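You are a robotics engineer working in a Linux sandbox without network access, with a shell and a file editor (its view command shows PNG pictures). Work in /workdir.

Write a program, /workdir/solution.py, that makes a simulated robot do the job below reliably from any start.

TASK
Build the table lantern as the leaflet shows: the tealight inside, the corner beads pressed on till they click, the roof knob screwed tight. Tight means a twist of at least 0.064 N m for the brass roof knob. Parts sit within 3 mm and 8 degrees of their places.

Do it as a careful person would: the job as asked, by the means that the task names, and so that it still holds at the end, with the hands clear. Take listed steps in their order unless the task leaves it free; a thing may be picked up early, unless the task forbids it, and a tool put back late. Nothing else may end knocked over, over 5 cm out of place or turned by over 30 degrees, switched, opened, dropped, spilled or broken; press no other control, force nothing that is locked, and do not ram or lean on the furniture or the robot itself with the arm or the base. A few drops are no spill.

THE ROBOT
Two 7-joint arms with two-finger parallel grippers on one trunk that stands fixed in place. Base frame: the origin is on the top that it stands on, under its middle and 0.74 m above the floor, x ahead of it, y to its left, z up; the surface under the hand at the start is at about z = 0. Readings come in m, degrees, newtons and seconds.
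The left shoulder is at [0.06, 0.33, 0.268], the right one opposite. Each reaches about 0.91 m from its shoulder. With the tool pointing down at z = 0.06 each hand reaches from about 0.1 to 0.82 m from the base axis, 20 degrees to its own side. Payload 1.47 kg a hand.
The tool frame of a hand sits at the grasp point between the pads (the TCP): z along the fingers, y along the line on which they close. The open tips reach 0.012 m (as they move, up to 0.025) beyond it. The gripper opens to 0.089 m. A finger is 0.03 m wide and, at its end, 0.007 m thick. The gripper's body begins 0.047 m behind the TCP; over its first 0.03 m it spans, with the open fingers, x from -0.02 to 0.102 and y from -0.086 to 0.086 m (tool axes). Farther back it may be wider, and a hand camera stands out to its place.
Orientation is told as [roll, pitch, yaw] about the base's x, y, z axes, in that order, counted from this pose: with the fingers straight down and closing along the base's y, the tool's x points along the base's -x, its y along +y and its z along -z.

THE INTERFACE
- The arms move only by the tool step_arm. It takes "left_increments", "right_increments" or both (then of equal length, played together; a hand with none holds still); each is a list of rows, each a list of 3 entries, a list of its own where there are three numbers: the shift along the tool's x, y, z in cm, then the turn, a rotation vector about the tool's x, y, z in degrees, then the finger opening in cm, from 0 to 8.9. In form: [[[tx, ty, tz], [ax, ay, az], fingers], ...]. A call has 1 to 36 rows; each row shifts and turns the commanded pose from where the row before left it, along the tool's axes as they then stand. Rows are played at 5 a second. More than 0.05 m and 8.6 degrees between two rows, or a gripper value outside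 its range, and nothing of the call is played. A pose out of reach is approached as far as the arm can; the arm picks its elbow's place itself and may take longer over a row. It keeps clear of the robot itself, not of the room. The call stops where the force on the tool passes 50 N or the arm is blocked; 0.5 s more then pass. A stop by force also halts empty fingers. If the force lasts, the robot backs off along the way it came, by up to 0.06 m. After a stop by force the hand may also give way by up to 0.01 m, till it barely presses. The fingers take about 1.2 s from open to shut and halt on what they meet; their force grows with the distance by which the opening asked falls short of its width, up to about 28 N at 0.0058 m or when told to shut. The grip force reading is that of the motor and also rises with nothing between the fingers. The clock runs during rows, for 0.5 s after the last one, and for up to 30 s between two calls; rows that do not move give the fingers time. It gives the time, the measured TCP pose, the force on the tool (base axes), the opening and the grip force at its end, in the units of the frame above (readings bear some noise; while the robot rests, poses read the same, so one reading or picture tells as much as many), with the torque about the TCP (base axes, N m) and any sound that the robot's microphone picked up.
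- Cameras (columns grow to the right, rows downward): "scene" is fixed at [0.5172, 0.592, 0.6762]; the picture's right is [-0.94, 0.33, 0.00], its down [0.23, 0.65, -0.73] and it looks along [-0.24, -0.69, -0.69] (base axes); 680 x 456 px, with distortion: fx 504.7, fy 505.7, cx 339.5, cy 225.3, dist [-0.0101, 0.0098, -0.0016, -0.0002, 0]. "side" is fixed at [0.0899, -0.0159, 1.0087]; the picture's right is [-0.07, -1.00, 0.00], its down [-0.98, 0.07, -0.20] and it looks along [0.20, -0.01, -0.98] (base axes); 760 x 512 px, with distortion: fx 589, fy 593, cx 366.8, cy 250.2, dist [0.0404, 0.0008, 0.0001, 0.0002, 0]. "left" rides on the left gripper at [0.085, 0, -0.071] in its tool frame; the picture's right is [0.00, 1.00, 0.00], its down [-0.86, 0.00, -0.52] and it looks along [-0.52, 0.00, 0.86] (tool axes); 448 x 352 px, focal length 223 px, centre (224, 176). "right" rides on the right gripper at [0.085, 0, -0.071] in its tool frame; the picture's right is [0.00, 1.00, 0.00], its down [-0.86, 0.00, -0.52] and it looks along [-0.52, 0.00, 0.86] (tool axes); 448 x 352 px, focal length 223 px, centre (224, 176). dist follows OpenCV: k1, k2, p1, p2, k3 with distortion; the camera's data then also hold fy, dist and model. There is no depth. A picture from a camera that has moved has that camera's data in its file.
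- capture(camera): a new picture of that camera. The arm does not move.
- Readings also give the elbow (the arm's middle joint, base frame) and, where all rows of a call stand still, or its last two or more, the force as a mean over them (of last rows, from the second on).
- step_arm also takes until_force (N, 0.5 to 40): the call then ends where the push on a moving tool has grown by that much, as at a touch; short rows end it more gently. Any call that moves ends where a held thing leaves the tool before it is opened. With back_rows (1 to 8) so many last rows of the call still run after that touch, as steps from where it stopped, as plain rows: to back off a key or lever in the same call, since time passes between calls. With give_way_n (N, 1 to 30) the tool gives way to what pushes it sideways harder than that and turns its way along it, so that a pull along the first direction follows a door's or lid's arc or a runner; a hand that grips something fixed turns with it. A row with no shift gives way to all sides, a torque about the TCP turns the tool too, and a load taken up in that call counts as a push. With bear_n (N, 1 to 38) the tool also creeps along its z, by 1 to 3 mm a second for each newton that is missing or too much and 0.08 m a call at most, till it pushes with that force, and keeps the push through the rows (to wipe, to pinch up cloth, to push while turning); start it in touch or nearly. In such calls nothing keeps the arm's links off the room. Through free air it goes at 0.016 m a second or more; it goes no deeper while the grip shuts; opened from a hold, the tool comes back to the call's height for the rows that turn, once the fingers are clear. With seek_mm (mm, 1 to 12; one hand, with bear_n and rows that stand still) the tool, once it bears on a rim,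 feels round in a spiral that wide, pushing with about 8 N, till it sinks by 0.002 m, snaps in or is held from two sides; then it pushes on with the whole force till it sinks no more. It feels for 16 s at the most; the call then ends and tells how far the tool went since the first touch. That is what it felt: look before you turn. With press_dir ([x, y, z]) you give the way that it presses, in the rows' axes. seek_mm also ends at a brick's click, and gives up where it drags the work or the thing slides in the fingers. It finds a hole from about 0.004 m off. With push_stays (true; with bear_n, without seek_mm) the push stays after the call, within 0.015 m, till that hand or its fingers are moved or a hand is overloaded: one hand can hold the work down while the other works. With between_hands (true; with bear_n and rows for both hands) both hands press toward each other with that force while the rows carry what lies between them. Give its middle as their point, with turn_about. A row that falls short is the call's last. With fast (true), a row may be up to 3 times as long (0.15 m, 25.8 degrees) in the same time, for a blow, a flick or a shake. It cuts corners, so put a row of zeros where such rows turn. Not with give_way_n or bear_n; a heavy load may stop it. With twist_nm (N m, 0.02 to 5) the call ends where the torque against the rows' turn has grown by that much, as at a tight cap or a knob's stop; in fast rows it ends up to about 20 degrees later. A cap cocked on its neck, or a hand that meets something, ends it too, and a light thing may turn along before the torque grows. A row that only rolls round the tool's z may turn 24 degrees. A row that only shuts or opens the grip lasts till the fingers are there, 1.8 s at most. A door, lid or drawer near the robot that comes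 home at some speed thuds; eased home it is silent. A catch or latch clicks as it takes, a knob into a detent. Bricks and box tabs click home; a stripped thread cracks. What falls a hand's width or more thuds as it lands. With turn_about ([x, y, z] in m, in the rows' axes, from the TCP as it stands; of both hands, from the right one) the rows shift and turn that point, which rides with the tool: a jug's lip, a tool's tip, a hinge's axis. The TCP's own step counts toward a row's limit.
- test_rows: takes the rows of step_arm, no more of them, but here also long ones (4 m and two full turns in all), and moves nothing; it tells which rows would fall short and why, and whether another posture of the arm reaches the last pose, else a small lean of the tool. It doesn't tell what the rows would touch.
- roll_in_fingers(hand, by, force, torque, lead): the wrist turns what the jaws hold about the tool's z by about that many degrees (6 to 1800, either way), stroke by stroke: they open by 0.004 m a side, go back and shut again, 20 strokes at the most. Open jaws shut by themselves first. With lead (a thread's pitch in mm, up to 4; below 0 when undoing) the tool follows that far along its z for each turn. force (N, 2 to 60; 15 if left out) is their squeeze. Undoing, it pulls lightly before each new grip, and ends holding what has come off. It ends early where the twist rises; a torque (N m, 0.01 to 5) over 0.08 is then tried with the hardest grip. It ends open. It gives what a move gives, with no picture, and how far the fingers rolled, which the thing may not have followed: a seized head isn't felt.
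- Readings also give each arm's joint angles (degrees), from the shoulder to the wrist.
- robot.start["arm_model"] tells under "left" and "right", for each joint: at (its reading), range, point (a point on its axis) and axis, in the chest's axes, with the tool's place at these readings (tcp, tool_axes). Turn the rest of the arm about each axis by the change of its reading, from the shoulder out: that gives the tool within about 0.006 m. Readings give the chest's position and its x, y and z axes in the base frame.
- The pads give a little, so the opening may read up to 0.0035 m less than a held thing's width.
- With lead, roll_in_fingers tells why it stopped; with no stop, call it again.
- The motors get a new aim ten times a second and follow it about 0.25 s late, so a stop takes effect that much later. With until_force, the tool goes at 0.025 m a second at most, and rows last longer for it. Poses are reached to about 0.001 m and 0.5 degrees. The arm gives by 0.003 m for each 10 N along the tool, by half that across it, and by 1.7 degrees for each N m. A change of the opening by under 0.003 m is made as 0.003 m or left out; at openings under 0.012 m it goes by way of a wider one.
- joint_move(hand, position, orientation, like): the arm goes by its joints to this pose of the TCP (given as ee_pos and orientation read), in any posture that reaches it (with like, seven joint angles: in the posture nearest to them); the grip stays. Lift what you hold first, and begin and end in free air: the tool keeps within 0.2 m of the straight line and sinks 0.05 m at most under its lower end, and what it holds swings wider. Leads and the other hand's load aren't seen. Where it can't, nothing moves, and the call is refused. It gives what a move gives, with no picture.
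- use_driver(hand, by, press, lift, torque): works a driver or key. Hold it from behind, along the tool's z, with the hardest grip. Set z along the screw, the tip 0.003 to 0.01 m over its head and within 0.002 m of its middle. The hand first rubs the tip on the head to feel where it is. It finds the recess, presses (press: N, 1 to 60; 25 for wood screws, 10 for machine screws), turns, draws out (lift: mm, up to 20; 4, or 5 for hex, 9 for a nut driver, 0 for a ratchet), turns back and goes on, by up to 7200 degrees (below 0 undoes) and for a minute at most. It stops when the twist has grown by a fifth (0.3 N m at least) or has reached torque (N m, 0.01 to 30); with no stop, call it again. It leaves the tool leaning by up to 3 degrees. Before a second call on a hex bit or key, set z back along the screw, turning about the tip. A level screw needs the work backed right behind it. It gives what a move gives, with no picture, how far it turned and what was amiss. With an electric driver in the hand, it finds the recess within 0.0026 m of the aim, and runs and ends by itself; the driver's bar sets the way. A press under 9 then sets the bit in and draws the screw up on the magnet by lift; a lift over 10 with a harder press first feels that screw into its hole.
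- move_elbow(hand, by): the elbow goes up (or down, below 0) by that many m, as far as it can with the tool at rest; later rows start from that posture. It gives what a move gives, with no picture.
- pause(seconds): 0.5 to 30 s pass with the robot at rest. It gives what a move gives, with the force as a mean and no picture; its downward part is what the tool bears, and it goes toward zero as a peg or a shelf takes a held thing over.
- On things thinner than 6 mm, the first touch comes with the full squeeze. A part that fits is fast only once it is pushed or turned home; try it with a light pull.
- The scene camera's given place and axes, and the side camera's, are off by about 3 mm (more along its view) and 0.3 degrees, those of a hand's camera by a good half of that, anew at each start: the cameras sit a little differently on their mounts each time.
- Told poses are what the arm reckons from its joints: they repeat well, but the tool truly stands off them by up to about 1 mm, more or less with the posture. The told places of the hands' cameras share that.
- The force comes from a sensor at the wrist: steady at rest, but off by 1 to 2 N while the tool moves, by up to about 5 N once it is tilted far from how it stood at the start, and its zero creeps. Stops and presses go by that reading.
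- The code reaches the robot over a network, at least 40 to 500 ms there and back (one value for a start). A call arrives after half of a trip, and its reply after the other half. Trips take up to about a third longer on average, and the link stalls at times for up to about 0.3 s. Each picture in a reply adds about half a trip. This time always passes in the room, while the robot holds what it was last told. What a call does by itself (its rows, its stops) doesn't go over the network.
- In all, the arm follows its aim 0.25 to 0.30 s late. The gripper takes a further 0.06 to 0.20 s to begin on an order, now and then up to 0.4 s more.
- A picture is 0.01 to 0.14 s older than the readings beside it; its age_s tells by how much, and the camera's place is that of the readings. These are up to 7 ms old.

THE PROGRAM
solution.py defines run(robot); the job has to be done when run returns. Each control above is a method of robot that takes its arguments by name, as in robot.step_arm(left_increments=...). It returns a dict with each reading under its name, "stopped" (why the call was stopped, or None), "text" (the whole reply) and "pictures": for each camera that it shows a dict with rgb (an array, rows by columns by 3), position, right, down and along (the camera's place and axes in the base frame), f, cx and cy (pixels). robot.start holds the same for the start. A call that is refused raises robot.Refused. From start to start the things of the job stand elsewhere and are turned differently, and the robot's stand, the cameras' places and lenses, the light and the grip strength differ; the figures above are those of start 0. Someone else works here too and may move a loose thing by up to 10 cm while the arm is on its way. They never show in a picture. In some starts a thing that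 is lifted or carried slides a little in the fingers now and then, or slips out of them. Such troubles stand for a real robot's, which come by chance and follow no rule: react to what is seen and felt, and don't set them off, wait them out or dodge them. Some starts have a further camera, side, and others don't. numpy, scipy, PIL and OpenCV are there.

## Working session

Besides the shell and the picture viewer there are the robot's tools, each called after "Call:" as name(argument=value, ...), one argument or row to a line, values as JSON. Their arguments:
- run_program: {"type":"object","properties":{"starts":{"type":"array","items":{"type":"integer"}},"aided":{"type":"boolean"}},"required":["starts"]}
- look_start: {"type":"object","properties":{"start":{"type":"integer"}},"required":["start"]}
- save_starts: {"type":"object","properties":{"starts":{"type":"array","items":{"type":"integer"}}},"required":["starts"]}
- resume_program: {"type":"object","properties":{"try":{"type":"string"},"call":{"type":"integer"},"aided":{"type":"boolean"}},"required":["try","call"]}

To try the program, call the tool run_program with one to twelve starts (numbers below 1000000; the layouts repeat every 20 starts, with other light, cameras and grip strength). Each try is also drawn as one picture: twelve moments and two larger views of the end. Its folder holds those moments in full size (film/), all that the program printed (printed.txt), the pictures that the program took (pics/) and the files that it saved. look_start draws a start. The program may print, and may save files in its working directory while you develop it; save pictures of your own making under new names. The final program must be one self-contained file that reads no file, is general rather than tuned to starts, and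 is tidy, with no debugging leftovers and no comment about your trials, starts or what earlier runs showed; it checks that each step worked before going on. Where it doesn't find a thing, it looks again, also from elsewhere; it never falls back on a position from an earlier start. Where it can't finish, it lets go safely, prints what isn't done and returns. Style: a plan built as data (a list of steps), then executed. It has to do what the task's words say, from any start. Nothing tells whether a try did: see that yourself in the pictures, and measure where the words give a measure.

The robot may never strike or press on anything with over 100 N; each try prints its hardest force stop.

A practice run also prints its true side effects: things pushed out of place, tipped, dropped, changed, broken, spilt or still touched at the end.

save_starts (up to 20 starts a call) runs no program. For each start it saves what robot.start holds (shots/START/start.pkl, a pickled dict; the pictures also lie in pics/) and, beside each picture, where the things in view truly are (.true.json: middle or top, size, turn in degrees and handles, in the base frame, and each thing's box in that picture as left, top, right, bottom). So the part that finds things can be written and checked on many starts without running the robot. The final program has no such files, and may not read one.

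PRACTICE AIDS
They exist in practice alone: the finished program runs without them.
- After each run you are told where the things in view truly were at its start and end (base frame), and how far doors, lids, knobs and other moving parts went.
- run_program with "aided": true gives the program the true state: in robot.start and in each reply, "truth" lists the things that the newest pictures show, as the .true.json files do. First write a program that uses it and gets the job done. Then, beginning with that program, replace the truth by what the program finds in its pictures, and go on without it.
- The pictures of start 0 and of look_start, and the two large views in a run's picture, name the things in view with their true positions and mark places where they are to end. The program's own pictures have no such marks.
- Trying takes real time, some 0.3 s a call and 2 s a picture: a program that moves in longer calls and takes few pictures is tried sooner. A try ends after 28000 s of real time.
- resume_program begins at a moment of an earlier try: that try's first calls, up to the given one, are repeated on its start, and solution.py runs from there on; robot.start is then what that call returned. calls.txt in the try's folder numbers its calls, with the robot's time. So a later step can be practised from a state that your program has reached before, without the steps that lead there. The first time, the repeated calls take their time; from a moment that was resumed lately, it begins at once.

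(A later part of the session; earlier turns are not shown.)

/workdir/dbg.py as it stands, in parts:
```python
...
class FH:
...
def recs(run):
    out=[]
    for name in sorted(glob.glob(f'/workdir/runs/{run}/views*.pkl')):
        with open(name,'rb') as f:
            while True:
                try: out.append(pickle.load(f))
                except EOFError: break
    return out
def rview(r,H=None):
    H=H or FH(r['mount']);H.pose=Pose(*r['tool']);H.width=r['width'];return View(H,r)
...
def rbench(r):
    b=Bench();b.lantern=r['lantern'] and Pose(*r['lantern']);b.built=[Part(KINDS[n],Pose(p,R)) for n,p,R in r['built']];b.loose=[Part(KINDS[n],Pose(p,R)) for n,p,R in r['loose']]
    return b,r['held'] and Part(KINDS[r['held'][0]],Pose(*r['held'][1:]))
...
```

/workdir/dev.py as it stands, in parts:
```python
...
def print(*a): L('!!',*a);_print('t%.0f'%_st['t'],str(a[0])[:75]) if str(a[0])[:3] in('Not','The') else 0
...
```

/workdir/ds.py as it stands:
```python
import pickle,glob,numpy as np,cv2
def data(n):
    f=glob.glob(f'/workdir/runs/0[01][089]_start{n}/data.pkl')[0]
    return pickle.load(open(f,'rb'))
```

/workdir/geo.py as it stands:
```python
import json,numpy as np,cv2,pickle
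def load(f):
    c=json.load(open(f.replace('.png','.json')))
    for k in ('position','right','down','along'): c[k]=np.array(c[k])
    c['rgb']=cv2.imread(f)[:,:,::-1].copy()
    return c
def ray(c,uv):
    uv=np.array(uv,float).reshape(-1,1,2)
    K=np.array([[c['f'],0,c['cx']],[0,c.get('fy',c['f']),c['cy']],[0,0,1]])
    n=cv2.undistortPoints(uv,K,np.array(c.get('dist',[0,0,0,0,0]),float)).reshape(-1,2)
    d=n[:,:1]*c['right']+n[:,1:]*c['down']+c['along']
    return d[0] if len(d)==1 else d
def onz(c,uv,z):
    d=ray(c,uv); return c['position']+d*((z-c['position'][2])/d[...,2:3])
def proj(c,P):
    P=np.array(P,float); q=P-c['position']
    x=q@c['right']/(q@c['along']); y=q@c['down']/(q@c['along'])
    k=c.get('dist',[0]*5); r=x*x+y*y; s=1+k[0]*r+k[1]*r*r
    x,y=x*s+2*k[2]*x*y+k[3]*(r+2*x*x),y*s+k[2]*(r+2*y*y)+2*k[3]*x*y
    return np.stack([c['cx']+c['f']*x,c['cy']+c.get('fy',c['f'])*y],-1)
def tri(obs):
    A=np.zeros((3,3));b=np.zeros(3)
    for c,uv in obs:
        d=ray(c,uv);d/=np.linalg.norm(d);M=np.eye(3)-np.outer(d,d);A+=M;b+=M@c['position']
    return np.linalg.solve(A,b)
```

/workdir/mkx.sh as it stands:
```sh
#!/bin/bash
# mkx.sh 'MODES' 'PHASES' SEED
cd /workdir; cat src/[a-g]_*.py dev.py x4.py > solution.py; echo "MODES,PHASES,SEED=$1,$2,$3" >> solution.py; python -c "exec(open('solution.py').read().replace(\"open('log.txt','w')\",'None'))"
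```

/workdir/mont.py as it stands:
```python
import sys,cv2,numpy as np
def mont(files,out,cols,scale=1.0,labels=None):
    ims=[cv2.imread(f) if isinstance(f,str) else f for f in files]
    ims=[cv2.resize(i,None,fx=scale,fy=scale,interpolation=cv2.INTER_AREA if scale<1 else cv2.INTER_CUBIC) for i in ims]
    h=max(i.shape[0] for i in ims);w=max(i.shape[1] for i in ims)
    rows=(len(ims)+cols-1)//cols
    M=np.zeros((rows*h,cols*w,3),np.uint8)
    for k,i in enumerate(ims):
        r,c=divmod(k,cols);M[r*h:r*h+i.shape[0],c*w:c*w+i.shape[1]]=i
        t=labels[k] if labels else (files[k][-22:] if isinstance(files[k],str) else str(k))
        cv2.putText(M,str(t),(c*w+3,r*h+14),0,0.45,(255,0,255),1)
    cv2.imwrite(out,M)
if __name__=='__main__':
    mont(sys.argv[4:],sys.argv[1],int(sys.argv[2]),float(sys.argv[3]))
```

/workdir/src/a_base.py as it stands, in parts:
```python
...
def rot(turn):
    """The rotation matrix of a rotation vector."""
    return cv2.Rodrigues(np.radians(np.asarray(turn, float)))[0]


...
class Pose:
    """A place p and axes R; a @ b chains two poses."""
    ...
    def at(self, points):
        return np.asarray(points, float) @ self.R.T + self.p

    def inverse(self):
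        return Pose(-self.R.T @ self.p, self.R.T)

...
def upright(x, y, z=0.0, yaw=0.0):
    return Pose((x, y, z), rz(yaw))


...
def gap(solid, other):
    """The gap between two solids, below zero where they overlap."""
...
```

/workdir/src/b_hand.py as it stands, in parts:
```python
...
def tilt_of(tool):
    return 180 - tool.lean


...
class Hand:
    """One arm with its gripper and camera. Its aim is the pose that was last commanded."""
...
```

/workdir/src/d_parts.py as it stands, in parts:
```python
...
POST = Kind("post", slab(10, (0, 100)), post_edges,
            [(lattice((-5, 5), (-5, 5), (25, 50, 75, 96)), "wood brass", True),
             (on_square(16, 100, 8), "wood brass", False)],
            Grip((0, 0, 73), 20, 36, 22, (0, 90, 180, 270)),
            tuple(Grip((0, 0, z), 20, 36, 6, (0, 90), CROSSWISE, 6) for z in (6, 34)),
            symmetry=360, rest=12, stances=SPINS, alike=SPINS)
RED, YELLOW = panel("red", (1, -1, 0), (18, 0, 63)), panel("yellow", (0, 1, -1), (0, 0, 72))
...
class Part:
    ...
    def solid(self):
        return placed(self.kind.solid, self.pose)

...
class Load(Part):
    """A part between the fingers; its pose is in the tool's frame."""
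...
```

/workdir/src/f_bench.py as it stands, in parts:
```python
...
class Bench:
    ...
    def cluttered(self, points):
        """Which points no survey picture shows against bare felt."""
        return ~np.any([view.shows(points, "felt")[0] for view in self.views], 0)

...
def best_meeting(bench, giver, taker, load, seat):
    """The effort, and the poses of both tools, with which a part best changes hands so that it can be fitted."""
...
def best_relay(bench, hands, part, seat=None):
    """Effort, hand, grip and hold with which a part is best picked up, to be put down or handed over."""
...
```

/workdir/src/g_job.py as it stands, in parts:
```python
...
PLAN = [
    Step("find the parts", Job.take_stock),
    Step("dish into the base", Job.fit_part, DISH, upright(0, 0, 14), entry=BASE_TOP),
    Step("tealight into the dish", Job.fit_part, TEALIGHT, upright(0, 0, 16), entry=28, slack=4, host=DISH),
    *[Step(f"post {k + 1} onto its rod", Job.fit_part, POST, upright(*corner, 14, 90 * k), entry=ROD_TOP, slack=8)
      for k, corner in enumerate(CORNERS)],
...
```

```bash
cd /workdir && sed -n 401,700p src/g_job.py; cat dev.py x4.py dbg.py ed.py q.sh
```

```text
            self.hands.reverse()
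        finally:
            self.let_go(-90 * self.hand.aim.R[:, 2])
            self.use(self.hands[1])
        return True

    def lower(self, goal, force=GENTLY):
        """Lowers the held part till it touches; gives how far it then is above where the goal puts it."""
        self.hand.move(goal.shifted(-12 * UP), until_force=force, shift=4.5)
        self.check_grip()
        return self.hand.pose.p[2] - goal.p[2]

    def seating(self, step):
        """The tool's pose that brings the held part to its seat, or None."""
        bench, held = self.bench, self.held
        cost, goal = best_seating(self.hand, held.kind, held.pose.inverse(), bench.lantern @ step.seat, bench.solid())
        return goal if cost < np.inf and held.ready else None

    def set_down(self, spot):
        """Puts the held part down at a pose."""
        self.travel((spot @ self.held.pose.inverse()).shifted(30 * UP))
        self.measure_held(self.hand.look())
        goal = spot @ self.held.pose.inverse()
        self.travel(goal.shifted(15 * UP))
        self.lower(goal)
        self.bench.loose.append(Part(self.held.kind, spot))
        self.let_go()

    def put_aside(self, step):
        """Puts the held part where it can be taken up again for its step; a panel goes back into its slot."""
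        bench, held, stance, options = self.bench, self.held, Pose(), []
        if held.kind.motif and held.origin.lean < 15:
            return self.set_down(held.origin)
        if held.grip in held.kind.spares:
            stance = min((held.kind.turned(Pose(-held.kind.middle), turn) for turn in on_ring(90, 0, 4)),
                         key=lambda pose: tilt_of(pose @ held.pose.inverse()))
        body = stance.at(held.kind.body)
        stance, radius = stance.shifted((1.5 - body[:, 2].min()) * UP), np.linalg.norm(body[:, :2], axis=1).max()
        for spot, room in bench.free_spots()[:150:3]:
            cost, there = least((effort(self.hand, there @ stance @ held.pose.inverse(), held.grip.opening, bench.solid()),
                                 there @ stance) for there in twins(BEAD, Pose(spot)))
            if room > min(radius + 12, 55) and cost < 30 and len(options) < 5 and self.reaches(there @ held.pose.inverse()):
                carry = best_carry(bench, self.hands, Part(held.kind, there), bench.lantern @ step.seat)
                options.append((cost + min(carry[0], 500), there))
        if not options:
            raise GiveUp(f"there is no room to put the {held.kind.name} down")
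        self.set_down(least(options)[1])

    def fetch(self, step):
        """Gets the step's part into a hand that can fit it, by way of the other hand or the table if need be."""
        for _ in range(5):
            if not self.held:
                self.take(step)
            while goal := self.seating(step):
                if self.reaches(goal):
                    return goal
            held = self.held
            if not (held.grip in held.kind.spares and self.hand_over(step)):
                self.put_aside(step)
                if not held.ready:
                    self.retrieve(step, self.bench.loose.pop().pose.p)
        raise Trouble(f"found no grip on the {step.kind.name} that gets it to its place")

    def line_up(self, step, goal):
        """Hovers over the seat and measures it and the held part; gives the tool's pose that seats the part."""
        bench, above = self.bench, (step.entry - step.seat.p[2] + 22) * UP
        hosts = [part for part in bench.built if part.kind is step.host and norm((part.pose.p - step.seat.p)[:2]) < 60]
        for _ in range(3):
            self.travel(goal.shifted(above))
            view, planned = self.hand.look(), goal @ self.held.pose
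            self.measure_held(view)
            self.measure_lantern([view])
            where = bench.lantern
            if hosts:
                blinds = np.concatenate([grown(bench.solid()[1:], -.6), grown(placed(self.held.solid, view.tool), 1)])
                pose, share = fit(edges_of(hosts, bench.built), where, [view], (.6, .6, .1, 0, 0, .5), (3, 2, 1.5), blinds)
                where = pose if share > .5 else where
            seat = where @ step.seat
            turn = wrap(seat.yaw - planned.yaw, step.kind.symmetry) if step.kind.symmetry else 0
            goal, before = upright(*seat.p, planned.yaw + turn) @ self.held.pose.inverse(), goal
            if effort(self.hand, goal, self.held.grip.opening, bench.solid()) == np.inf:
                raise Trouble(f"the {step.kind.name} has to be turned or taken anew")
            if goal.near(before, 4, 2):
                break
        return goal

    def insert(self, step, goal):
        """Lowers the held part into its seat; where it lands on a rim, lifts it and tries again."""
        depth = step.entry - step.seat.p[2]
        for nudge in NUDGES:
            goal = self.line_up(step, goal).shifted(rz(self.hand.pose.yaw) @ (*nudge, 0))
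            self.go(goal.shifted((depth + 5) * UP), until_force=GUARD)
            left = self.lower(goal)
            if 2 < left < depth - 3:
                left = self.lower(goal, 2 * GENTLY)
            if left <= step.slack:
                return
            self.go(goal.shifted((depth + 22) * UP), until_force=20)
        self.held.ready = False
        raise Trouble(f"the {step.kind.name} does not go in")

    def press(self, part):
        """Presses a bead with the shut fingers until it clicks, with a fresh start where it jams."""
        hand = self.hand
        for nudge in NUDGES[1:5]:
            top = self.bench.lantern.at(part.pose.p + BEAD_HEIGHT * UP)
            goal = tool_down(*(top + (*nudge, tip_reach(0))), hand.aim.yaw)
            self.travel(goal.shifted(25 * UP), grip=0)
            hand.move(goal.shifted(-3 * UP), until_force=GENTLY, shift=4.5)
            if hand.pose.p[2] < goal.p[2] - 2:
                self.bench.built.remove(part)
                raise Missing(Part(BEAD, self.bench.lantern @ part.pose))
            for force in (12, 20, 29, 38):
                hand.move(rest=8, bear_n=force, give_way_n=2)
                if "snap" in hand.heard or (force > 12 and hand.pose.p[2] > goal.p[2] + 3):
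                    break
            hand.move(rest=3, bear_n=1, give_way_n=2)
            hand.move(hand.aim.shifted(30 * UP))
            if "snap" in hand.heard:
                return
            self.measure_lantern([hand.look()])
        raise Trouble("the bead did not click")

    def tighten(self):
        """Turns the knob on in small steps while bearing on it; gives the most twist that it has held."""
        hand = self.hand
        hand.move(grip=KNOB.grip.opening, rest=4)
        idle, most = hand.twist, 0
        hand.move(grip=0)
        for _ in range(10):
            hand.move(hand.aim.nudged((0, 0, 0, 0, 0, 2.5)), rest=4, bear_n=GENTLY)
            most = max(most, hand.twist - idle)
            if most > 1.45 * TIGHT:
                break
        hand.move(grip=KNOB.grip.opening)
        return most

    # ------------------------------------------------ the steps

    def take_stock(self, step):
        """Finds the base and the laid-out parts."""
        bench = self.bench
        for hand in self.hands:
            hand.move(hand.aim.at_height(LOOKOUT))
        self.use(self.hands[1])
        views = self.survey()
        bench.lantern = (bench.find(BASE, views) or [self.search_stock(BASE)])[0].pose
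        bench.lantern = upright(*bench.lantern.p, wrap(bench.lantern.yaw, 90))
        for kind, count in STOCK:
            bench.loose += bench.find(kind, views, count)
        if not any(part.kind is RACK for part in bench.loose):
            bench.loose.append(self.search_stock(RACK))
        bench.loose += [Part(POST, rack.pose @ Pose(peg)) for rack in bench.loose if rack.kind is RACK for peg in PEGS]

    def seated(self, step):
        return next((part for part in self.bench.built if part.pose is step.seat), None)

    def fit_part(self, step):
        if not self.seated(step):
            goal = self.fetch(step)
            self.hand.heard = ""
            self.insert(step, goal)
            self.bench.built.append(Part(step.kind, step.seat))
            self.let_go()
            if not step.kind.radius:
                self.check_seat()

    def press_on(self, step):
        self.fit_part(step)
        if "snap" not in self.hand.heard:
            self.measure_lantern([self.hand.look()])
            self.press(self.seated(step))

    def screw_on(self, step):
        """Sets the knob on its stud and turns it until it is tight."""
        self.insert(step, self.fetch(step))
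        hand, self.hand.held = self.hand, None
        for _ in range(6):
            if hand.do("roll_in_fingers", by=720, force=20, torque=.08, lead=.7) and self.tighten() > 1.3 * TIGHT:
                self.bench.built.append(Part(KNOB, step.seat))
                hand.move(hand.aim.shifted(45 * UP))
                return
        raise Trouble("the knob does not get tight")

    def stand_back(self, step):
        self.park()

    # ------------------------------------------------ when a step goes wrong

    def recover(self, step, trouble):
        """Gets the hand clear and finds what has been dropped or moved."""
        hand, bench = self.hand, self.bench
        lost = trouble.part if isinstance(trouble, Missing) else None
        if self.held and hand.width < self.held.grip.width - 2:
            lost, hand.held = Part(self.held.kind, hand.pose @ self.held.pose), None
        if not self.held:
            hand.move(grip=min(hand.width + 14, OPEN))
        self.rise()
        if lost and lost.kind is BASE:
            self.search_lantern()
        elif lost:
            bench.loose = [part for part in bench.loose if part is not lost]
            self.retrieve(step, lost.pose.p)
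        elif isinstance(trouble, Crowded):
            self.make_room(step, trouble.parts)

    def leave_off(self, step):
        """Puts back what the hand holds and draws the hand away."""
        if self.held and self.hand.width > self.held.grip.width - 2:
            self.put_aside(step)
        self.hand.held = None
        self.hand.move(grip=min(self.hand.width + 14, OPEN))
        self.rise()
        self.park()


# ---------------------------------------------------------------- the plan

@dataclass
class Step:
    """The seat is in the lantern's frame. At entry the part's underside passes the first rim that it can land on,
    and within slack of its seat it is home. The host is the sort of part that it goes into."""
    name: str
    action: Callable
    kind: Kind = None
    seat: Pose = None
    entry: float = 0
    slack: float = 2
    host: Kind = None


STOCK = ((LEAFLET, 1), (RACK, 1), (FRAME, 1), (ROOF, 1), (RED, 1), (GREEN, 1), (BLUE, 1), (YELLOW, 1),
         (DISH, 1), (TEALIGHT, 1), (KNOB, 1), (BEAD, 4))
SIDES = ((BLUE, 0), (GREEN, 270), (YELLOW, 180), (RED, 90))

PLAN = [
    Step("find the parts", Job.take_stock),
    Step("dish into the base", Job.fit_part, DISH, upright(0, 0, 14), entry=BASE_TOP),
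    Step("tealight into the dish", Job.fit_part, TEALIGHT, upright(0, 0, 16), entry=28, slack=4, host=DISH),
    *[Step(f"post {k + 1} onto its rod", Job.fit_part, POST, upright(*corner, 14, 90 * k), entry=ROD_TOP, slack=8)
      for k, corner in enumerate(CORNERS)],
    *[Step(f"{kind.name} between its posts", Job.fit_part, kind, upright(0, 0, 0, turn) @ upright(0, ROD, BASE_TOP),
           entry=POST_TOP, slack=8, host=POST) for kind, turn in SIDES],
    Step("frame onto the rods", Job.fit_part, FRAME, upright(0, 0, POST_TOP), entry=ROD_TOP),
    *[Step(f"bead {k + 1} pressed on till it clicks", Job.press_on, BEAD, upright(*corner, 123), entry=ROD_TOP, slack=5.5)
      for k, corner in enumerate(CORNERS)],
    Step("roof onto the frame", Job.fit_part, ROOF, upright(0, 0, 116), entry=123, slack=2.5, host=FRAME),
    Step("knob screwed tight", Job.screw_on, KNOB, upright(0, 0, 170.3), entry=174, slack=1.5, host=ROOF),
    Step("hands clear", Job.stand_back),
]
TRIES = 8


def attempt(job, step, failures):
    """Does a step, and again after each trouble; tells whether it is done."""
    trouble = None
    for _ in range(TRIES):
        try:
            if trouble:
                job.recover(step, trouble)
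            step.action(job, step)
            return True
        except failures as error:
            print(f"{step.name}: {error}")
            trouble = error
            if isinstance(error, GiveUp):
                break
    return False


def run(robot):
    job, failures = Job(robot), (Trouble, robot.Refused)
    for number, step in enumerate(PLAN):
        if not attempt(job, step, failures):
            print("Not done: " + "; ".join(step.name for step in PLAN[number:]))
            attempt(job, replace(step, name="let go", action=Job.leave_off), failures)
            return
    print("The lantern is built.")


# ======== development logging (not part of the final program)
import pickle,time as _time
np.set_printoptions(precision=2,suppress=True,linewidth=200)
_log=open('log.txt','w');_st={'t':0,'n':0,'job':None,'step':''};_print=print
def L(*a): _print('%5.0f'%_st['t'],*a,file=_log,flush=True)
def print(*a): L('!!',*a);_print('t%.0f'%_st['t'],str(a[0])[:75]) if str(a[0])[:3] in('Not','The') else 0
def six(p): return np.r_[p.p,turn_of(rz(-p.yaw)@p.R)[:2],wrap(p.yaw)]
def sixt(p): return np.r_[p.p,turn_of(p.R)]
_read=Hand.read
def read(self,r):
    _read(self,r);_st['t']=r.get('t',0)
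    x=[l for l in r['text'].split('\n') if not l.startswith(('left','right','chest','t:')) and l.strip()]
    x=' | '.join(x).replace("the force on the tool changed by as much as was asked; the commanded pose now lies on the row's line, as far along as the tool got",'TOUCH')
    if x and 'TOUCH' not in x[-8:]: L('   text',x[:330])
    if self.elbow[2]<330: L('   LOW ELBOW',self.side,self.elbow)
Hand.read=read
def look(self):
    r=self.robot.capture(camera=self.side);pic=r['pictures'][self.side];job=_st['job']
    rec=dict(pic,side=self.side,tool=(self.pose.p,self.pose.R),width=self.width,mount=self.mount,tag=_st['step'][:14],truth=r.get('truth'),t=_st['t'],
      held=job.held and (job.held.kind.name,job.held.pose.p,job.held.pose.R),lantern=job.bench.lantern and (job.bench.lantern.p,job.bench.lantern.R),
      built=[(p.kind.name,p.pose.p,p.pose.R) for p in job.bench.built],loose=[(p.kind.name,p.pose.p,p.pose.R) for p in job.bench.loose])
    with open('views%02d.pkl'%(_st['n']//60),'ab') as f: pickle.dump(rec,f)
    L('  look',_st['n'],self.side[0],self.pose.p.round(),'yaw %.0f tilt %.0f'%(wrap(self.pose.yaw),tilt_of(self.pose)),'q7 %.0f/%.0f'%(self.joints[6],self.wrist(self.pose)),'elb %.0f'%self.elbow[2],'w %.1f'%self.width);_st['n']+=1
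    return View(self,pic)
Hand.look=look
_fit=fit;_shares=[]
def fit(*a,**k):
    r=_fit(*a,**k);_shares.append(r[1]);return r
def _wrap(cls,name,after):
    f=getattr(cls,name)
    def g(self,*a,**k):
        _shares.clear();before=after(self,None,None,*a,**k);r='FAIL'
        try: r=f(self,*a,**k);return r
        finally: after(self,before if before is not None else 0,r,*a,**k)
    setattr(cls,name,g)
def sh(): return 'share %.2f (first %.2f)'%(max(_shares),_shares[0]) if _shares else ''
def a_measure(s,b,r,part,view,**k):
    if b is None: return part.pose
    L('    part',part.kind.name,six(b.inverse()@part.pose)[[0,1,5]],sh(),r or '')
def a_lantern(s,b,r,*a,**k):
    if b is None: return s.bench.lantern
    L('    lantern',six(s.bench.lantern),sh(),s.hand.mount if k else '',r or '')
def a_held(s,b,r,*a,**k):
    if b is None: return s.held.pose
    P=Pose((0,0,18));L('    held',sixt(P.inverse()@s.held.pose@b.inverse()@P),sh(),r or '')
def a_lower(s,b,r,goal,*a,**k):
    if b is None: return 1
    L('    lower',r if r=='FAIL' else round(r,1),'off',(s.hand.pose.p-goal.p)[:2],'F',s.hand.reply[s.hand.side+'_force'],a,'stop' if s.hand.reply['stopped'] else 'free')
def a_find(s,b,r,kind,*a,**k):
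    if b is None: return 1
    L('    find',kind.name,r if r=='FAIL' else [six(p.pose)[[0,1,5]].round().tolist() for p in r])
def a_line(s,b,r,step,goal):
    if b is None: return 1
    if r!='FAIL': L('    host shift',(s.bench.lantern@step.seat).inverse().at((r@s.held.pose).p),sh() and _shares[-1])
_wrap(Job,'measure',a_measure);_wrap(Job,'measure_lantern',a_lantern);_wrap(Job,'measure_held',a_held);_wrap(Job,'lower',a_lower);_wrap(Bench,'find',a_find);_wrap(Job,'line_up',a_line)
for _s in PLAN:
    def _a(job,step,f=_s.action):
        _st['job'],_st['step']=job,step.name;L('==',step.name);return f(job,step)
    _s.action=_a
_reaches=Hand.reaches
def reaches(self,way):
    r=_reaches(self,way)
    if not r: L('    barred',self.side,way[-1].p.round(),'yaw %.0f tilt %.0f'%(wrap(way[-1].yaw),tilt_of(way[-1])))
    return r
Hand.reaches=reaches
def lie(p): return p if p is None or isinstance(p,str) else '%s c%s lean %.0f z%s y%s %s'%(p.kind.name,p.pose.at(p.kind.middle).round(1),p.pose.lean,p.pose.R[:,2],p.pose.R[:,1],'' if p.hole is None else 'hole tilt %.0f az %.0f'%(np.degrees(np.arccos(-p.hole[2])),heading(p.hole)))
def a_locate(s,b,r,kind,views,*a,**k):
    if b is None: return _time.process_time()
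    L('    locate',len(views),lie(r),sh(),'cpu %.1f'%(_time.process_time()-b))
def a_choose(s,b,r,step,parts):
    if b is None: return _time.process_time()
    L('    choose',r if r=='FAIL' else (s.hand.side[0],lie(r[0]),'tilt %.0f/%.0f w%.0f'%(tilt_of(r[0].pose@r[2]),tilt_of(r[2]),r[1].width)),'cpu %.1f'%(_time.process_time()-b))
def a_down(s,b,r,spot):
    if b is None: return 1
    L('    set_down',six(spot),r or '')
_wrap(Bench,'locate',a_locate);_wrap(Job,'choose',a_choose);_wrap(Job,'set_down',a_down)
def a_seat(s,b,r):
    if b is None: return 1
    L('    seat',np.array(_shares),r or '')
def a_room(s,b,r,step,parts):
    if b is None: return s.bench.lantern
    L('    room',six(b),'->',six(s.bench.lantern),r or '')
_wrap(Job,'check_seat',a_seat);_wrap(Job,'make_room',a_room)
_do=Hand.do
def do(self,c,**k):
    r=_do(self,c,**k);L('    do',c,self.pose.p,'w %.1f'%self.width);return r
Hand.do=do
_move=Hand.move
def move(self,*a,**k):
    a0=self.aim;w0=self.width
    r=_move(self,*a,**k)
    with open('moves.pkl','ab') as f: pickle.dump(dict(t=_st['t'],side=self.side,a0=(a0.p,a0.R),goal=a and (a[-1].p,a[-1].R),pose=(self.pose.p,self.pose.R),stopped=r,k=k,F=self.reply[self.side+'_force'],T=self.reply[self.side+'_ft_torque'],w=self.width,G=self.reply[self.side+'_grip_force'],q=self.joints,elb=self.elbow,held=_st['job'].held and _st['job'].held.kind.name),f)
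    if k.get('shift')==4: L('    stroke',a0.p[2].round(1),self.pose.p,'STOP' if r else '',self.reply[self.side+'_force'])
    if 'bear_n' in k: L('    bear',k['bear_n'],self.pose.p,'yaw %.1f'%self.pose.yaw,'twist',self.twist,self.reply[self.side+'_force'])
    return r
Hand.move=move
_route=Job.route
def route(self,goal):
    t=_time.process_time();r=_route(self,goal);_st['route']=_st.get('route',0)+_time.process_time()-t;return r
Job.route=route
_run=run
def run(robot):
    t0=_time.time()
    try: _run(robot)
    except Exception as e:
        import traceback;L(traceback.format_exc());_print('CRASH',repr(e)[:200],traceback.extract_tb(e.__traceback__)[-1][1:3]);raise SystemExit(1)
    finally: L('real %.0f s cpu %.0f route %.0f'%(_time.time()-t0,_time.process_time(),_st.get('route',0)))

# ======== practice only: let go of parts on the way, to exercise the recovery
class Dropper:
    def __init__(s,robot): s.r=robot;s.start=robot.start;s.Refused=robot.Refused;s.armed=None;s.now=False
    def __getattr__(s,n): return getattr(s.r,n)
    def step_arm(s,**k):
        if not s.now: return s.r.step_arm(**k)
        s.now=False;job=_st['job'];key=job.hand.side+'_increments';rows=k[key]
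        n=int(RNG.integers(0,max(1,len(rows)-1)));rows=[list(r) for r in rows[:n+2]]
        for r in rows[n:]: r[2]=min(8.89,(job.held.grip.width+9)/10)
        s.r.step_arm(**{key:rows});r=s.r.step_arm(**{key:[[[0,0,0],[0,0,0],0]]*4})
        L('DROP',job.held.kind.name,s.armed,'row',n,np.round(1000*np.array(r[job.hand.side+'_ee_pos'])));s.armed=None
        return dict(r,stopped='injected')
_move2=Hand.move
def move(self,*way,**k):
    job=_st['job'];rb=self.robot
    if job and job.held and rb.armed and way:
        d=way[-1].p-self.aim.p
        rb.now=(rb.armed=='lift' and d[2]>30) or (rb.armed=='carry' and norm(d[:2])>50) or (rb.armed=='hover' and d[2]<-3 and norm((way[-1].p-job.bench.lantern.p)[:2])<120)
    return _move2(self,*way,**k)
Hand.move=move
def truth_line(robot,kind):
    T=robot.capture(camera='scene').get('truth') or []
    L('TRUTH',[(x['name'],np.round(1000*np.array(x['centre'])).tolist(),x.get('tilt',0)) for x in T if kind.name.split()[0] in x['name']])
def _run(robot):
    global RNG
    RNG=np.random.default_rng(int(robot.start['pictures']['left']['rgb'].sum())+SEED)
    mode=MODES[int(RNG.integers(len(MODES)))];robot=Dropper(robot);L('MODE',mode);out=[]
    job,failures=Job(robot),(Trouble,robot.Refused)
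    for step in PLAN:
        tag=step.name.split()[0];tag='panel' if step.kind and step.kind.motif else tag
        if tag in('find','hands') or tag in mode or tag.upper() in mode:
            robot.armed=RNG.choice(PHASES) if tag.upper() in mode else None
            t0=_st['t']
            try: ok=attempt(job,step,failures)
            except Exception:
                import traceback;L('!! CRASH',traceback.format_exc());ok=False
            if tag.upper() in mode or not ok: L('RESULT',step.name,'OK' if ok else 'FAILED','%.0f s'%(_st['t']-t0));out.append(tag[:2]+'+-'[not ok])
            robot.armed=None
            if not ok:
                attempt(job,replace(step,name='let go',action=Job.leave_off),failures)
                if tag in('find','frame','roof'): break
    _print(' '.join(out))
import glob,types,pickle,time
for f in sorted(glob.glob('/workdir/src/[a-g]_*.py')): exec(open(f).read())
from geo import load
from mont import mont
np.set_printoptions(precision=2,suppress=True,linewidth=170)
class FH:
    def __init__(s,mount=None): s.mount=np.zeros(6) if mount is None else np.array(mount,float);s.balance=np.ones(3)
def mkview(c,hand,width=88.9):
    if isinstance(c,str): c=load(c)
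    hand.pose=Pose(1000*np.array(c['position']),np.array([c['right'],c['down'],c['along']]).T)@CAMERA_IN_TOOL.inverse();hand.width=width
    return View(hand,c)
def overlay(v,fn,pose,k=4,blinds=None,crop=12,gain=1):
    im=cv2.resize(np.clip(v.image[:,:,::-1]*gain,0,255).astype(np.uint8),None,fx=k,fy=k,interpolation=cv2.INTER_CUBIC)
    E=placed(fn(pose.inverse().at(v.camera.p)),pose);P0=v.pixels(E[:,0]);E=E[v.sees(E[:,0],blinds)]
    if not len(E): return im[:50,:50]
    q,n,ok=v.match(E,1.5);ok=ok>8;P=v.pixels(E[:,0])
    for a,b,o in zip(P,q,ok): cv2.circle(im,tuple(np.round((a+.5)*k-.5).astype(int).tolist()),1,(255,0,0) if o and norm(a-b)<.7 else (0,0,255),-1)
    if crop is None: return im
    a=np.maximum((P.min(0)-crop)*k,0).astype(int);b=((P.max(0)+crop)*k).astype(int)
    return im[a[1]:b[1],a[0]:b[0]]
def six(p): return np.r_[p.p,turn_of(rz(-p.yaw)@p.R)[:2],wrap(p.yaw)]
def recs(run):
    out=[]
    for name in sorted(glob.glob(f'/workdir/runs/{run}/views*.pkl')):
        with open(name,'rb') as f:
            while True:
                try: out.append(pickle.load(f))
                except EOFError: break
    return out
def rview(r,H=None):
    H=H or FH(r['mount']);H.pose=Pose(*r['tool']);H.width=r['width'];return View(H,r)
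def sheet(R,cols=4,scale=1,idx=None):
    idx=range(len(R)) if idx is None else idx
    mont([R[i]['rgb'][:,:,::-1].copy() for i in idx],'v/a.png',cols,scale,[f"{i} {R[i]['tag']}" for i in idx])
CAMERA_IN_TOOL = Pose((85, 0, -71), np.array([[0, -.8556, -.5176], [1, 0, 0], [0, -.5176, .8556]]))
KINDS={k.name:k for k in (BASE,DISH,TEALIGHT,POST,RED,YELLOW,GREEN,BLUE,FRAME,BEAD,ROOF,KNOB,RACK,LEAFLET)}
def rbench(r):
    b=Bench();b.lantern=r['lantern'] and Pose(*r['lantern']);b.built=[Part(KINDS[n],Pose(p,R)) for n,p,R in r['built']];b.loose=[Part(KINDS[n],Pose(p,R)) for n,p,R in r['loose']]
    return b,r['held'] and Part(KINDS[r['held'][0]],Pose(*r['held'][1:]))
def crop(r,x0,y0,x1,y1,k=3): return cv2.resize(r['rgb'][y0:y1,x0:x1,::-1].copy(),None,fx=k,fy=k,interpolation=cv2.INTER_CUBIC)
def rjob(r,mount=None):
    j=Job.__new__(Job);v=rview(r,FH(mount) if mount is not None else None);j.hands=[v.hand];j.bench,j.held=rbench(r);return j,v
_fit0=fit;SH=[]
def fit(*a,**k):
    r=_fit0(*a,**k);SH.append((r[1],r[0]));return r
def best(): return max(SH,key=lambda a:a[0])
def moves(run):
    out=[]
    with open(glob.glob(f'/workdir/runs/{run}/moves.pkl')[0],'rb') as f:
        while True:
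            try: out.append(pickle.load(f))
            except EOFError: return out
def tsix(p): return np.r_[p.p,turn_of(rz(-p.yaw)@p.R@TOOL_DOWN)[:2],wrap(p.yaw)]
def showmoves(run,t0,t1):
    for m in moves(run):
        if t0<=m['t']<=t1: print('%.0f'%m['t'],m['side'][0],'goal',tsix(Pose(*m['goal'])).round(1) if m['goal'] else None,'got',tsix(Pose(*m['pose'])).round(1),m['k'],(m['stopped'] or '')[:30],'F',m['F'],'w %.1f'%m['w'],'q',np.round(m['q']).astype(int),m['elb'].round())
def sm(run,t0,t1):
    for m in moves(run):
        if t0<=m['t']<=t1: print('%.0f'%m['t'],m['side'][0],'goal',tsix(Pose(*m['goal'])).round(0).astype(int) if m['goal'] else None,'got',tsix(Pose(*m['pose'])).round(0).astype(int),*[f'{k[:5]}={v}' for k,v in m['k'].items() if v is not None],'STOP' if m['stopped'] else '','F',m['F'],'w %.0f'%m['w'],'q7 %.0f'%m['q'][6])
A,B,C,D,E_,F,G=['/workdir/src/%s.py'%n for n in 'a_base b_hand c_view d_parts e_find f_bench g_job'.split()]
def sub(f,a,b,n=1):
    s=open(f).read(); assert s.count(a)>=1,(f,a); open(f,'w').write(s.replace(a,b,n))
def between(f,a,b,new):
    s=open(f).read(); i=s.index(a); j=s.index(b,i); open(f,'w').write(s[:i]+new+s[j:])
#!/bin/bash
# q.sh RUN START t0 t1 : terse log
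awk -v a=$3 -v b=$4 '$1>=a && $1<=b' runs/$1_start$2/log.txt | grep -v " find \|host shift\|LOW ELB\|do move_el\| == " | sed 's/the force on the tool changed.*/TOUCH/; s/; the commanded pose.*//; s/  */ /g; s/(first [0-9.]*)//; s/ cpu.*//; s/ look \([0-9]*\) .*/ #\1/; s/!! [^:]*:/!!/; s/\[ /[/g; s/share /s/' | tr -d "'(," | awk '{ if ($2 ~ /^#/) printf "%s ", $2; else print $0}' | cut -c1-${5:-190}
```

```bash
cd /workdir && ls runs | tail -12 && cat t38.py && cat mkloc.py && sed -n 1,30p t17.py
```

```text
033_start7
033_start8
034_start0
035_start0
035_start1
035_start2
035_start3
035_start4
035_start5
035_start6
035_start7
035_start8
from dbg import *
import sys
cache={}
def R_(run):
    if run not in cache: cache.clear();cache[run]=recs(run)
    return cache[run]
def views(R,idx):
    H={};return [rview(R[i],H.setdefault(R[i]['side'],FH(R[i]['mount']))) for i in idx]
def err(p,T):
    if not p: return 'None'
    if not T: return '? %s'%p.pose.at(p.kind.middle).round()
    x=min(T,key=lambda x:norm(1000*vec(*x['centre'])-p.pose.at(p.kind.middle)));t=x.get('tilt',0)
    return 'd%3.0f lean %3.0f/%3.0f'%(norm(1000*vec(*x['centre'])-p.pose.at(p.kind.middle)),p.pose.lean,t)
def cases(runs,pat):
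  for run in runs.split(','):
    for c in pickle.load(open(f'loc_{run}.pkl','rb')):
        step=next(s for s in PLAN if s.name==c['step']);k=step.kind
        if not any(p in k.name for p in pat.split(',')): continue
        R=R_(c['run']);b,_=rbench(R[c['far'][0]])
        T=[x for i in c['far']+(c['close'] or []) for x in R[i]['truth'] if k.name.split()[0] in x['name'].split()]
        yield c,step,k,R,b,T
if __name__=='__main__':
  for c,step,k,R,b,T in cases(*sys.argv[1:3]):
        t0=time.time();p=b.locate(k,views(R,c['far']),[b.lantern@step.seat],.35);s=err(p,T)
        if p and c['close']: s+=' | '+err(b.locate(k,views(R,c['close']),[p.pose],.5),T)
        print(c['run'][:3]+c['run'][9:],c['t'],k.name[:6],len(c['far']),s,flush=True)
# dataset of locate chains: mkloc.py RUN -> loc_RUN.pkl
from dbg import *
import sys,re
out=[]
for d in sorted(glob.glob('runs/%s_*'%sys.argv[1])):
    R=recs(d[5:]);looks=[];step=None;far=None
    for l in open(d+'/log.txt'):
        w=l.split()
        if len(w)<3: continue
        if w[1]=='==': step=' '.join(w[2:])
        if w[1]=='look': looks.append(int(w[2]))
        if w[1]=='locate':
            idx=looks[-int(w[2]):];high=R[idx[0]]['tool'][0][2]>300
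            if high: far=dict(run=d[5:],step=step,far=idx,close=None,t=w[0]);out.append(far)
            elif far: far['close']=idx
pickle.dump(out,open('loc_%s.pkl'%sys.argv[1],'wb'));print(len(out))
exec(open('dbg.py').read())
from ds import data
import sys
class FR:
    def __init__(s,n): s.start=pickle.load(open(f'shots/{n}/start.pkl','rb'))
seats=[(DISH,upright(0,0,14)),(TEALIGHT,upright(0,0,16))]+[(POST,upright(*CORNERS[k],14,90*k)) for k in range(4)]+[(k,upright(0,0,0,a)@upright(0,50,18)) for k,a in((BLUE,0),(GREEN,-90),(YELLOW,180),(RED,90))]+[(FRAME,upright(0,0,114))]+[(BEAD,upright(*c,123)) for c in CORNERS]+[(ROOF,upright(0,0,116)),(KNOB,upright(0,0,170))]
for n in eval(sys.argv[1]):
    o,t=data(n);H={'left':FH(),'right':FH()};B=Bench();B.views=[mkview(c,H[s]) for tag,s,c in o if tag=='survey'];t0=time.time()
    R=FR(n%20);hands=[Hand(R,'right'),Hand(R,'left')]
    B.lantern=B.find(BASE,B.views)[0].pose
    for kind,c in((LEAFLET,1),(RACK,1),(FRAME,1),(ROOF,1),(RED,1),(GREEN,1),(BLUE,1),(YELLOW,1),(DISH,1),(TEALIGHT,1),(KNOB,1),(BEAD,4)):
        f=B.find(kind,B.views,c);B.loose+=f
        if len(f)<c: print('missing',kind.name)
        if kind is RACK and f: B.loose+=[Part(POST,f[0].pose@Pose(p)) for p in PEGS]
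    s=f'{n} {time.time()-t0:.0f}s '
    for kind,seat in seats:
        P=[p for p in B.loose if p.kind is kind]
        if not P: continue
        part=P[0];tl=(0,) if kind is KNOB else TILTS
        b=best_carry(B,hands,part,B.lantern@seat,tl)
        if b:
            _,h,hold=b;tool=part.pose@hold;hands.sort(key=lambda x:x is not h);r=room_for(tool,gripper(kind.grip.opening),B.solid(part))
            r2=room_for(best_seating(h,kind,hold,B.lantern@seat,B.solid(part))[1].shifted(3*UP),gripper(kind.grip.opening),B.solid(part))
            s+=f'{kind.name[:3]}:{h.side[0]}'+(f' t{tilt_of(tool):.0f}' if tilt_of(tool)>1 else '')+(f' g{r:.0f}' if r<10 else '')+(f' G{r2:.0f}' if r2<10 else '')+' '
        else:
            op=pick_options(B,hands,part,TILTS);s+=f'{kind.name[:3].upper()}:RELAY'+(f'({op[0][1].side[0]} t{tilt_of(op[0][2]):.0f})' if op else f'(NONE! {part.pose.p})')+' '
        B.loose.remove(part);B.built.append(Part(kind,seat))
    print(s,f'{time.time()-t0:.0f}s',flush=True)
```

```bash
cd /workdir && cat > t40.py <<'EOF'
# offline: random lying panels/posts on real benches -> relay planner
from dbg import *
import sys
class FR:
    def __init__(s,n): s.start=pickle.load(open(f'shots/{n}/start.pkl','rb'))
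rng=np.random.default_rng(1)
for n in eval(sys.argv[1]):
    R=recs(f'035_start{n}')
    i=next((i for i,r in enumerate(R) if 'panel' in r['tag'] or 'frame' in r['tag']),len(R)-1)
    B,_=rbench(R[i]);H={'left':FH(),'right':FH()};B.views=[rview(r,FH()) for r in R[:5]]
    hands=[Hand(FR(n),'right'),Hand(FR(n),'left')]
    for kind,step in ((YELLOW,PLAN[9]),(POST,PLAN[3])):
      for k in range(5):
        while 1:
            p=upright(rng.uniform(150,500),rng.uniform(-450,250),0,rng.uniform(0,360))@Pose((0,47,1.5 if kind is YELLOW else 10),rot((90,0,0)))
            part=Part(kind,p)
            if gap(part.solid,B.solid()[1:])>1 and not B.cluttered(p.at(kind.body)).any(): break
        B2=copy.copy(B);B2.loose=B.loose+[part]
        if kind is POST: B2.built=B.built[:1]
        t0=time.time();seat=B.lantern@step.seat
        b=best_relay(B2,hands,part,seat);s=f'{n} {kind.name[:4]} {p.at(kind.middle).round()} {time.time()-t0:.1f}s cost {b[0]:.0f}'
        if b[0]<np.inf:
            _,h,g,hold=b;tk=hands[h is hands[0]];t0=time.time()
            c,give,take=best_meeting(B2,h,tk,Load(kind,hold.inverse(),grip=g),seat)
            s+=f' {h.side} w{g.width} z{g.tips[2]} tilt {tilt_of(p@hold):.0f} meet {c:.0f} {time.time()-t0:.1f}s'
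            if give: s+=f' give {give.p.round()} z{give.R[:,2]} x{give.R[:,0]} take {take.p.round()} z{take.R[:,2]} x{take.R[:,0]}'
        print(s,flush=True)
EOF
OMP_NUM_THREADS=1 timeout 550 python t40.py "[0,3]"
```

```text
0 yell [201. 124.   2.] 0.1s cost 541 right w87 z32 tilt 15 meet inf 0.0s
0 yell [ 278. -136.    2.] 0.1s cost 65 left w87 z32 tilt 0 meet 9 0.1s give [395. 116. 277.] z[-0.29 -0.8  -0.52] x[ 0.18  0.49 -0.85] take [383.  83. 311.] z[ 0.18  0.49 -0.85] x[-0.94  0.34 -0.  ]
0 yell [ 321. -301.    2.] 0.2s cost 12 right w87 z6 tilt 0 meet 6 0.1s give [ 400. -129.  255.] z[-0.29  0.8  -0.52] x[ 0.18 -0.49 -0.85] take [383. -83. 311.] z[ 0.18 -0.49 -0.85] x[-0.94 -0.34  0.  ]
0 yell [284. -98.   2.] 0.0s cost inf
0 yell [176. 224.   2.] 0.1s cost 75 left w87 z32 tilt 15 meet 9 0.1s give [391. 106. 269.] z[-0.27 -0.75 -0.61] x[ 0.21  0.57 -0.79] take [374.  59. 288.] z[ 0.27  0.75 -0.61] x[-0.94  0.34 -0.  ]
0 post [ 349. -342.   10.] 0.1s cost 21 right w20 z34 tilt 0 meet 14 0.0s give [ 407. -109.  279.] z[ 0.24  0.66 -0.71] x[0.24 0.66 0.71] take [424. -65. 299.] z[-0.24 -0.66 -0.71] x[ 0.24  0.66 -0.71]
0 post [ 199. -178.   10.] 0.0s cost inf
0 post [476. -17.  10.] 0.3s cost 25 right w20 z6 tilt 0 meet 10 0.2s give [ 402. -134.  259.] z[-0.29  0.8  -0.52] x[-0.18  0.49  0.85] take [382. -82. 314.] z[ 0.18 -0.49 -0.85] x[-0.94 -0.34 -0.  ]
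0 post [246. -62.  10.] 0.2s cost 104 right w20 z6 tilt 30 meet 10 0.1s give [ 402. -135.  253.] z[-0.3   0.81 -0.5 ] x[-0.17  0.47  0.87] take [371. -50. 279.] z[ 0.3  -0.81 -0.5 ] x[-0.94 -0.34 -0.  ]
0 post [ 323. -150.   10.] 0.1s cost 30 right w20 z34 tilt 0 meet 14 0.0s give [ 407. -109.  279.] z[ 0.24  0.66 -0.71] x[0.24 0.66 0.71] take [424. -65. 299.] z[-0.24 -0.66 -0.71] x[ 0.24  0.66 -0.71]
3 yell [198. 238.   2.] 0.1s cost 108 left w87 z32 tilt 15 meet 8 0.1s give [397. 122. 282.] z[-0.26 -0.71 -0.66] x[ 0.23  0.62 -0.75] take [386.  90. 316.] z[ 0.15  0.42 -0.9 ] x[ 0.94 -0.34  0.  ]
3 yell [ 300. -365.    2.] 0.1s cost 18 right w87 z32 tilt 0 meet 5 0.1s give [275.  14. 277.] z[-0.29  0.8  -0.52] x[ 0.18 -0.49 -0.85] take [263.  47. 311.] z[ 0.18 -0.49 -0.85] x[-0.94 -0.34  0.  ]
3 yell [347. 159.   2.] 0.1s cost 16 right w87 z32 tilt 0 meet 5 0.1s give [275.  14. 277.] z[-0.29  0.8  -0.52] x[ 0.18 -0.49 -0.85] take [263.  47. 311.] z[ 0.18 -0.49 -0.85] x[-0.94 -0.34  0.  ]
3 yell [344. 198.   2.] 0.1s cost 16 right w87 z32 tilt 0 meet 5 0.1s give [275.  14. 277.] z[-0.29  0.8  -0.52] x[ 0.18 -0.49 -0.85] take [263.  47. 311.] z[ 0.18 -0.49 -0.85] x[-0.94 -0.34  0.  ]
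3 yell [251. 224.   2.] 0.2s cost 59 left w87 z6 tilt 0 meet 8 0.1s give [400. 129. 255.] z[-0.29 -0.8  -0.52] x[ 0.18  0.49 -0.85] take [383.  83. 311.] z[ 0.18  0.49 -0.85] x[ 0.94 -0.34  0.  ]
3 post [397. 225.  10.] 0.1s cost 52 right w20 z34 tilt 0 meet 14 0.0s give [287. 151. 279.] z[ 0.24  0.66 -0.71] x[0.24 0.66 0.71] take [304. 195. 299.] z[-0.24 -0.66 -0.71] x[ 0.24  0.66 -0.71]
3 post [242. -12.  10.] 0.0s cost inf
3 post [ 154. -248.   10.] 0.0s cost inf
3 post [365.  58.  10.] 0.1s cost 34 right w20 z34 tilt 0 meet 14 0.0s give [287. 151. 279.] z[ 0.24  0.66 -0.71] x[0.24 0.66 0.71] take [304. 195. 299.] z[-0.24 -0.66 -0.71] x[ 0.24  0.66 -0.71]
3 post [385.  56.  10.] 0.2s cost 26 right w20 z34 tilt 0 meet 14 0.0s give [287. 151. 279.] z[ 0.24  0.66 -0.71] x[0.24 0.66 0.71] take [304. 195. 299.] z[-0.24 -0.66 -0.71] x[ 0.24  0.66 -0.71]
```

```bash
cd /workdir && ./mkx.sh "['POST']" "['carry']" 1
```

```text
(no output)
```

Call:
run_program(
  starts=[0,3],
  aided=true,
)

```text
start 0: the program ran to its end; ended at 989 s after 614 calls; force stops 0; side effects: none; picture: runs/036_start0/film.png
truly, at the start (base frame, m): lantern base middle [0.319, 0.032, 0.066], turned -86.0 degrees; brass tealight dish middle [0.204, -0.095, 0.007], turned -164.0 degrees; tealight middle [0.352, -0.096, 0.009], turned 9.0 degrees; grooved post middle [0.478, 0.272, 0.062], turned 95.0 degrees; grooved post middle [0.483, 0.219, 0.062], turned -175.0 degrees; grooved post middle [0.487, 0.165, 0.062], turned 95.0 degrees; grooved post middle [0.492, 0.111, 0.062], turned -175.0 degrees; red window panel middle [0.494, -0.157, 0.052], turned -90.0 degrees; yellow window panel middle [0.414, -0.273, 0.052], turned -90.0 degrees; green window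 panel middle [0.494, -0.273, 0.052], turned -90.0 degrees; blue window panel middle [0.414, -0.157, 0.052], turned -90.0 degrees; square frame middle [0.31, 0.222, 0.019], turned -84.0 degrees; copper roof middle [0.226, -0.233, 0.029], turned 30.0 degrees; white corner bead middle [0.499, 0.033, 0.008], turned 75.0 degrees; white corner bead middle [0.447, -0.049, 0.008], turned -39.0 degrees; white corner bead middle [0.189, 0.039, 0.008], turned 111.0 degrees
truly, at the end (base frame, m): lantern base middle [0.319, 0.032, 0.066], turned -86.0 degrees; brass tealight dish middle [0.204, -0.095, 0.007], turned -164.0 degrees; tealight middle [0.352, -0.096, 0.009], turned 9.0 degrees; grooved post middle [0.461, 0.052, 0.01], turned 12.0 degrees; grooved post middle [0.366, 0.085, 0.064], turned -178.0 degrees; grooved post middle [0.372, -0.014, 0.064], turned 94.0 degrees; grooved post middle [0.433, -0.029, 0.01], turned -67.0 degrees; red window panel middle [0.494, -0.157, 0.052], turned -90.0 degrees; yellow window panel middle [0.414, -0.273, 0.052], turned -90.0 degrees; green window panel middle [0.494, -0.273, 0.052], turned -90.0 degrees; blue window panel middle [0.414, -0.157, 0.052], turned -90.0 degrees; square frame middle [0.31, 0.223, 0.019], turned -84.0 degrees; copper roof middle [0.226, -0.233, 0.029], turned 30.0 degrees; white corner bead middle [0.499, 0.033, 0.008], turned 75.0 degrees; white corner bead middle [0.447, -0.049, 0.008], turned -39.0 degrees; white corner bead middle [0.189, 0.039, 0.008], turned 111.0 degrees
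po+ po- po- po+

start 3: the program ran to its end; ended at 790 s after 437 calls; force stops 0; side effects: none; picture: runs/036_start3/film.png
truly, at the start (base frame, m): lantern base middle [0.347, -0.103, 0.066], turned -91.0 degrees; brass tealight dish middle [0.21, -0.205, 0.007], turned -144.0 degrees; tealight middle [0.312, -0.246, 0.009], turned 57.0 degrees; grooved post middle [0.481, 0.18, 0.062], turned 84.0 degrees; grooved post middle [0.475, 0.126, 0.062], turned 174.0 degrees; grooved post middle [0.47, 0.072, 0.062], turned 84.0 degrees; grooved post middle [0.464, 0.019, 0.062], turned 174.0 degrees; red window panel middle [0.477, -0.3, 0.052], turned -90.0 degrees; yellow window panel middle [0.396, -0.415, 0.052], turned -90.0 degrees; green window panel middle [0.476, -0.416, 0.052], turned -90.0 degrees; blue window panel middle [0.397, -0.299, 0.052], turned -90.0 degrees; square frame middle [0.237, 0.081, 0.019], turned -63.0 degrees; copper roof middle [0.177, -0.458, 0.029], turned 5.0 degrees; white corner bead middle [0.502, -0.035, 0.008], turned 78.0 degrees; white corner bead middle [0.23, -0.063, 0.008], turned -104.0 degrees; white corner bead middle [0.594, -0.388, 0.008], turned -37.0 degrees
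truly, at the end (base frame, m): lantern base middle [0.35, -0.103, 0.066], turned -91.0 degrees; brass tealight dish middle [0.21, -0.205, 0.007], turned -144.0 degrees; tealight middle [0.312, -0.246, 0.009], turned 57.0 degrees; grooved post middle [0.301, -0.051, 0.064], turned -1.0 degrees; grooved post middle [0.4, -0.054, 0.064], turned -91.0 degrees; grooved post middle [0.398, -0.154, 0.064], turned 89.0 degrees; grooved post middle [0.299, -0.151, 0.064], turned 88.0 degrees; red window panel middle [0.477, -0.3, 0.052], turned -90.0 degrees; yellow window panel middle [0.396, -0.415, 0.052], turned -90.0 degrees; green window panel middle [0.476, -0.416, 0.052], turned -90.0 degrees; blue window panel middle [0.397, -0.299, 0.052], turned -90.0 degrees; square frame middle [0.237, 0.081, 0.019], turned -63.0 degrees; copper roof middle [0.177, -0.458, 0.029], turned 5.0 degrees; white corner bead middle [0.502, -0.035, 0.008], turned 78.0 degrees; white corner bead middle [0.202, -0.064, 0.008], turned -118.0 degrees; white corner bead middle [0.594, -0.388, 0.008], turned -37.0 degrees
po+ po+ po+ po+
```

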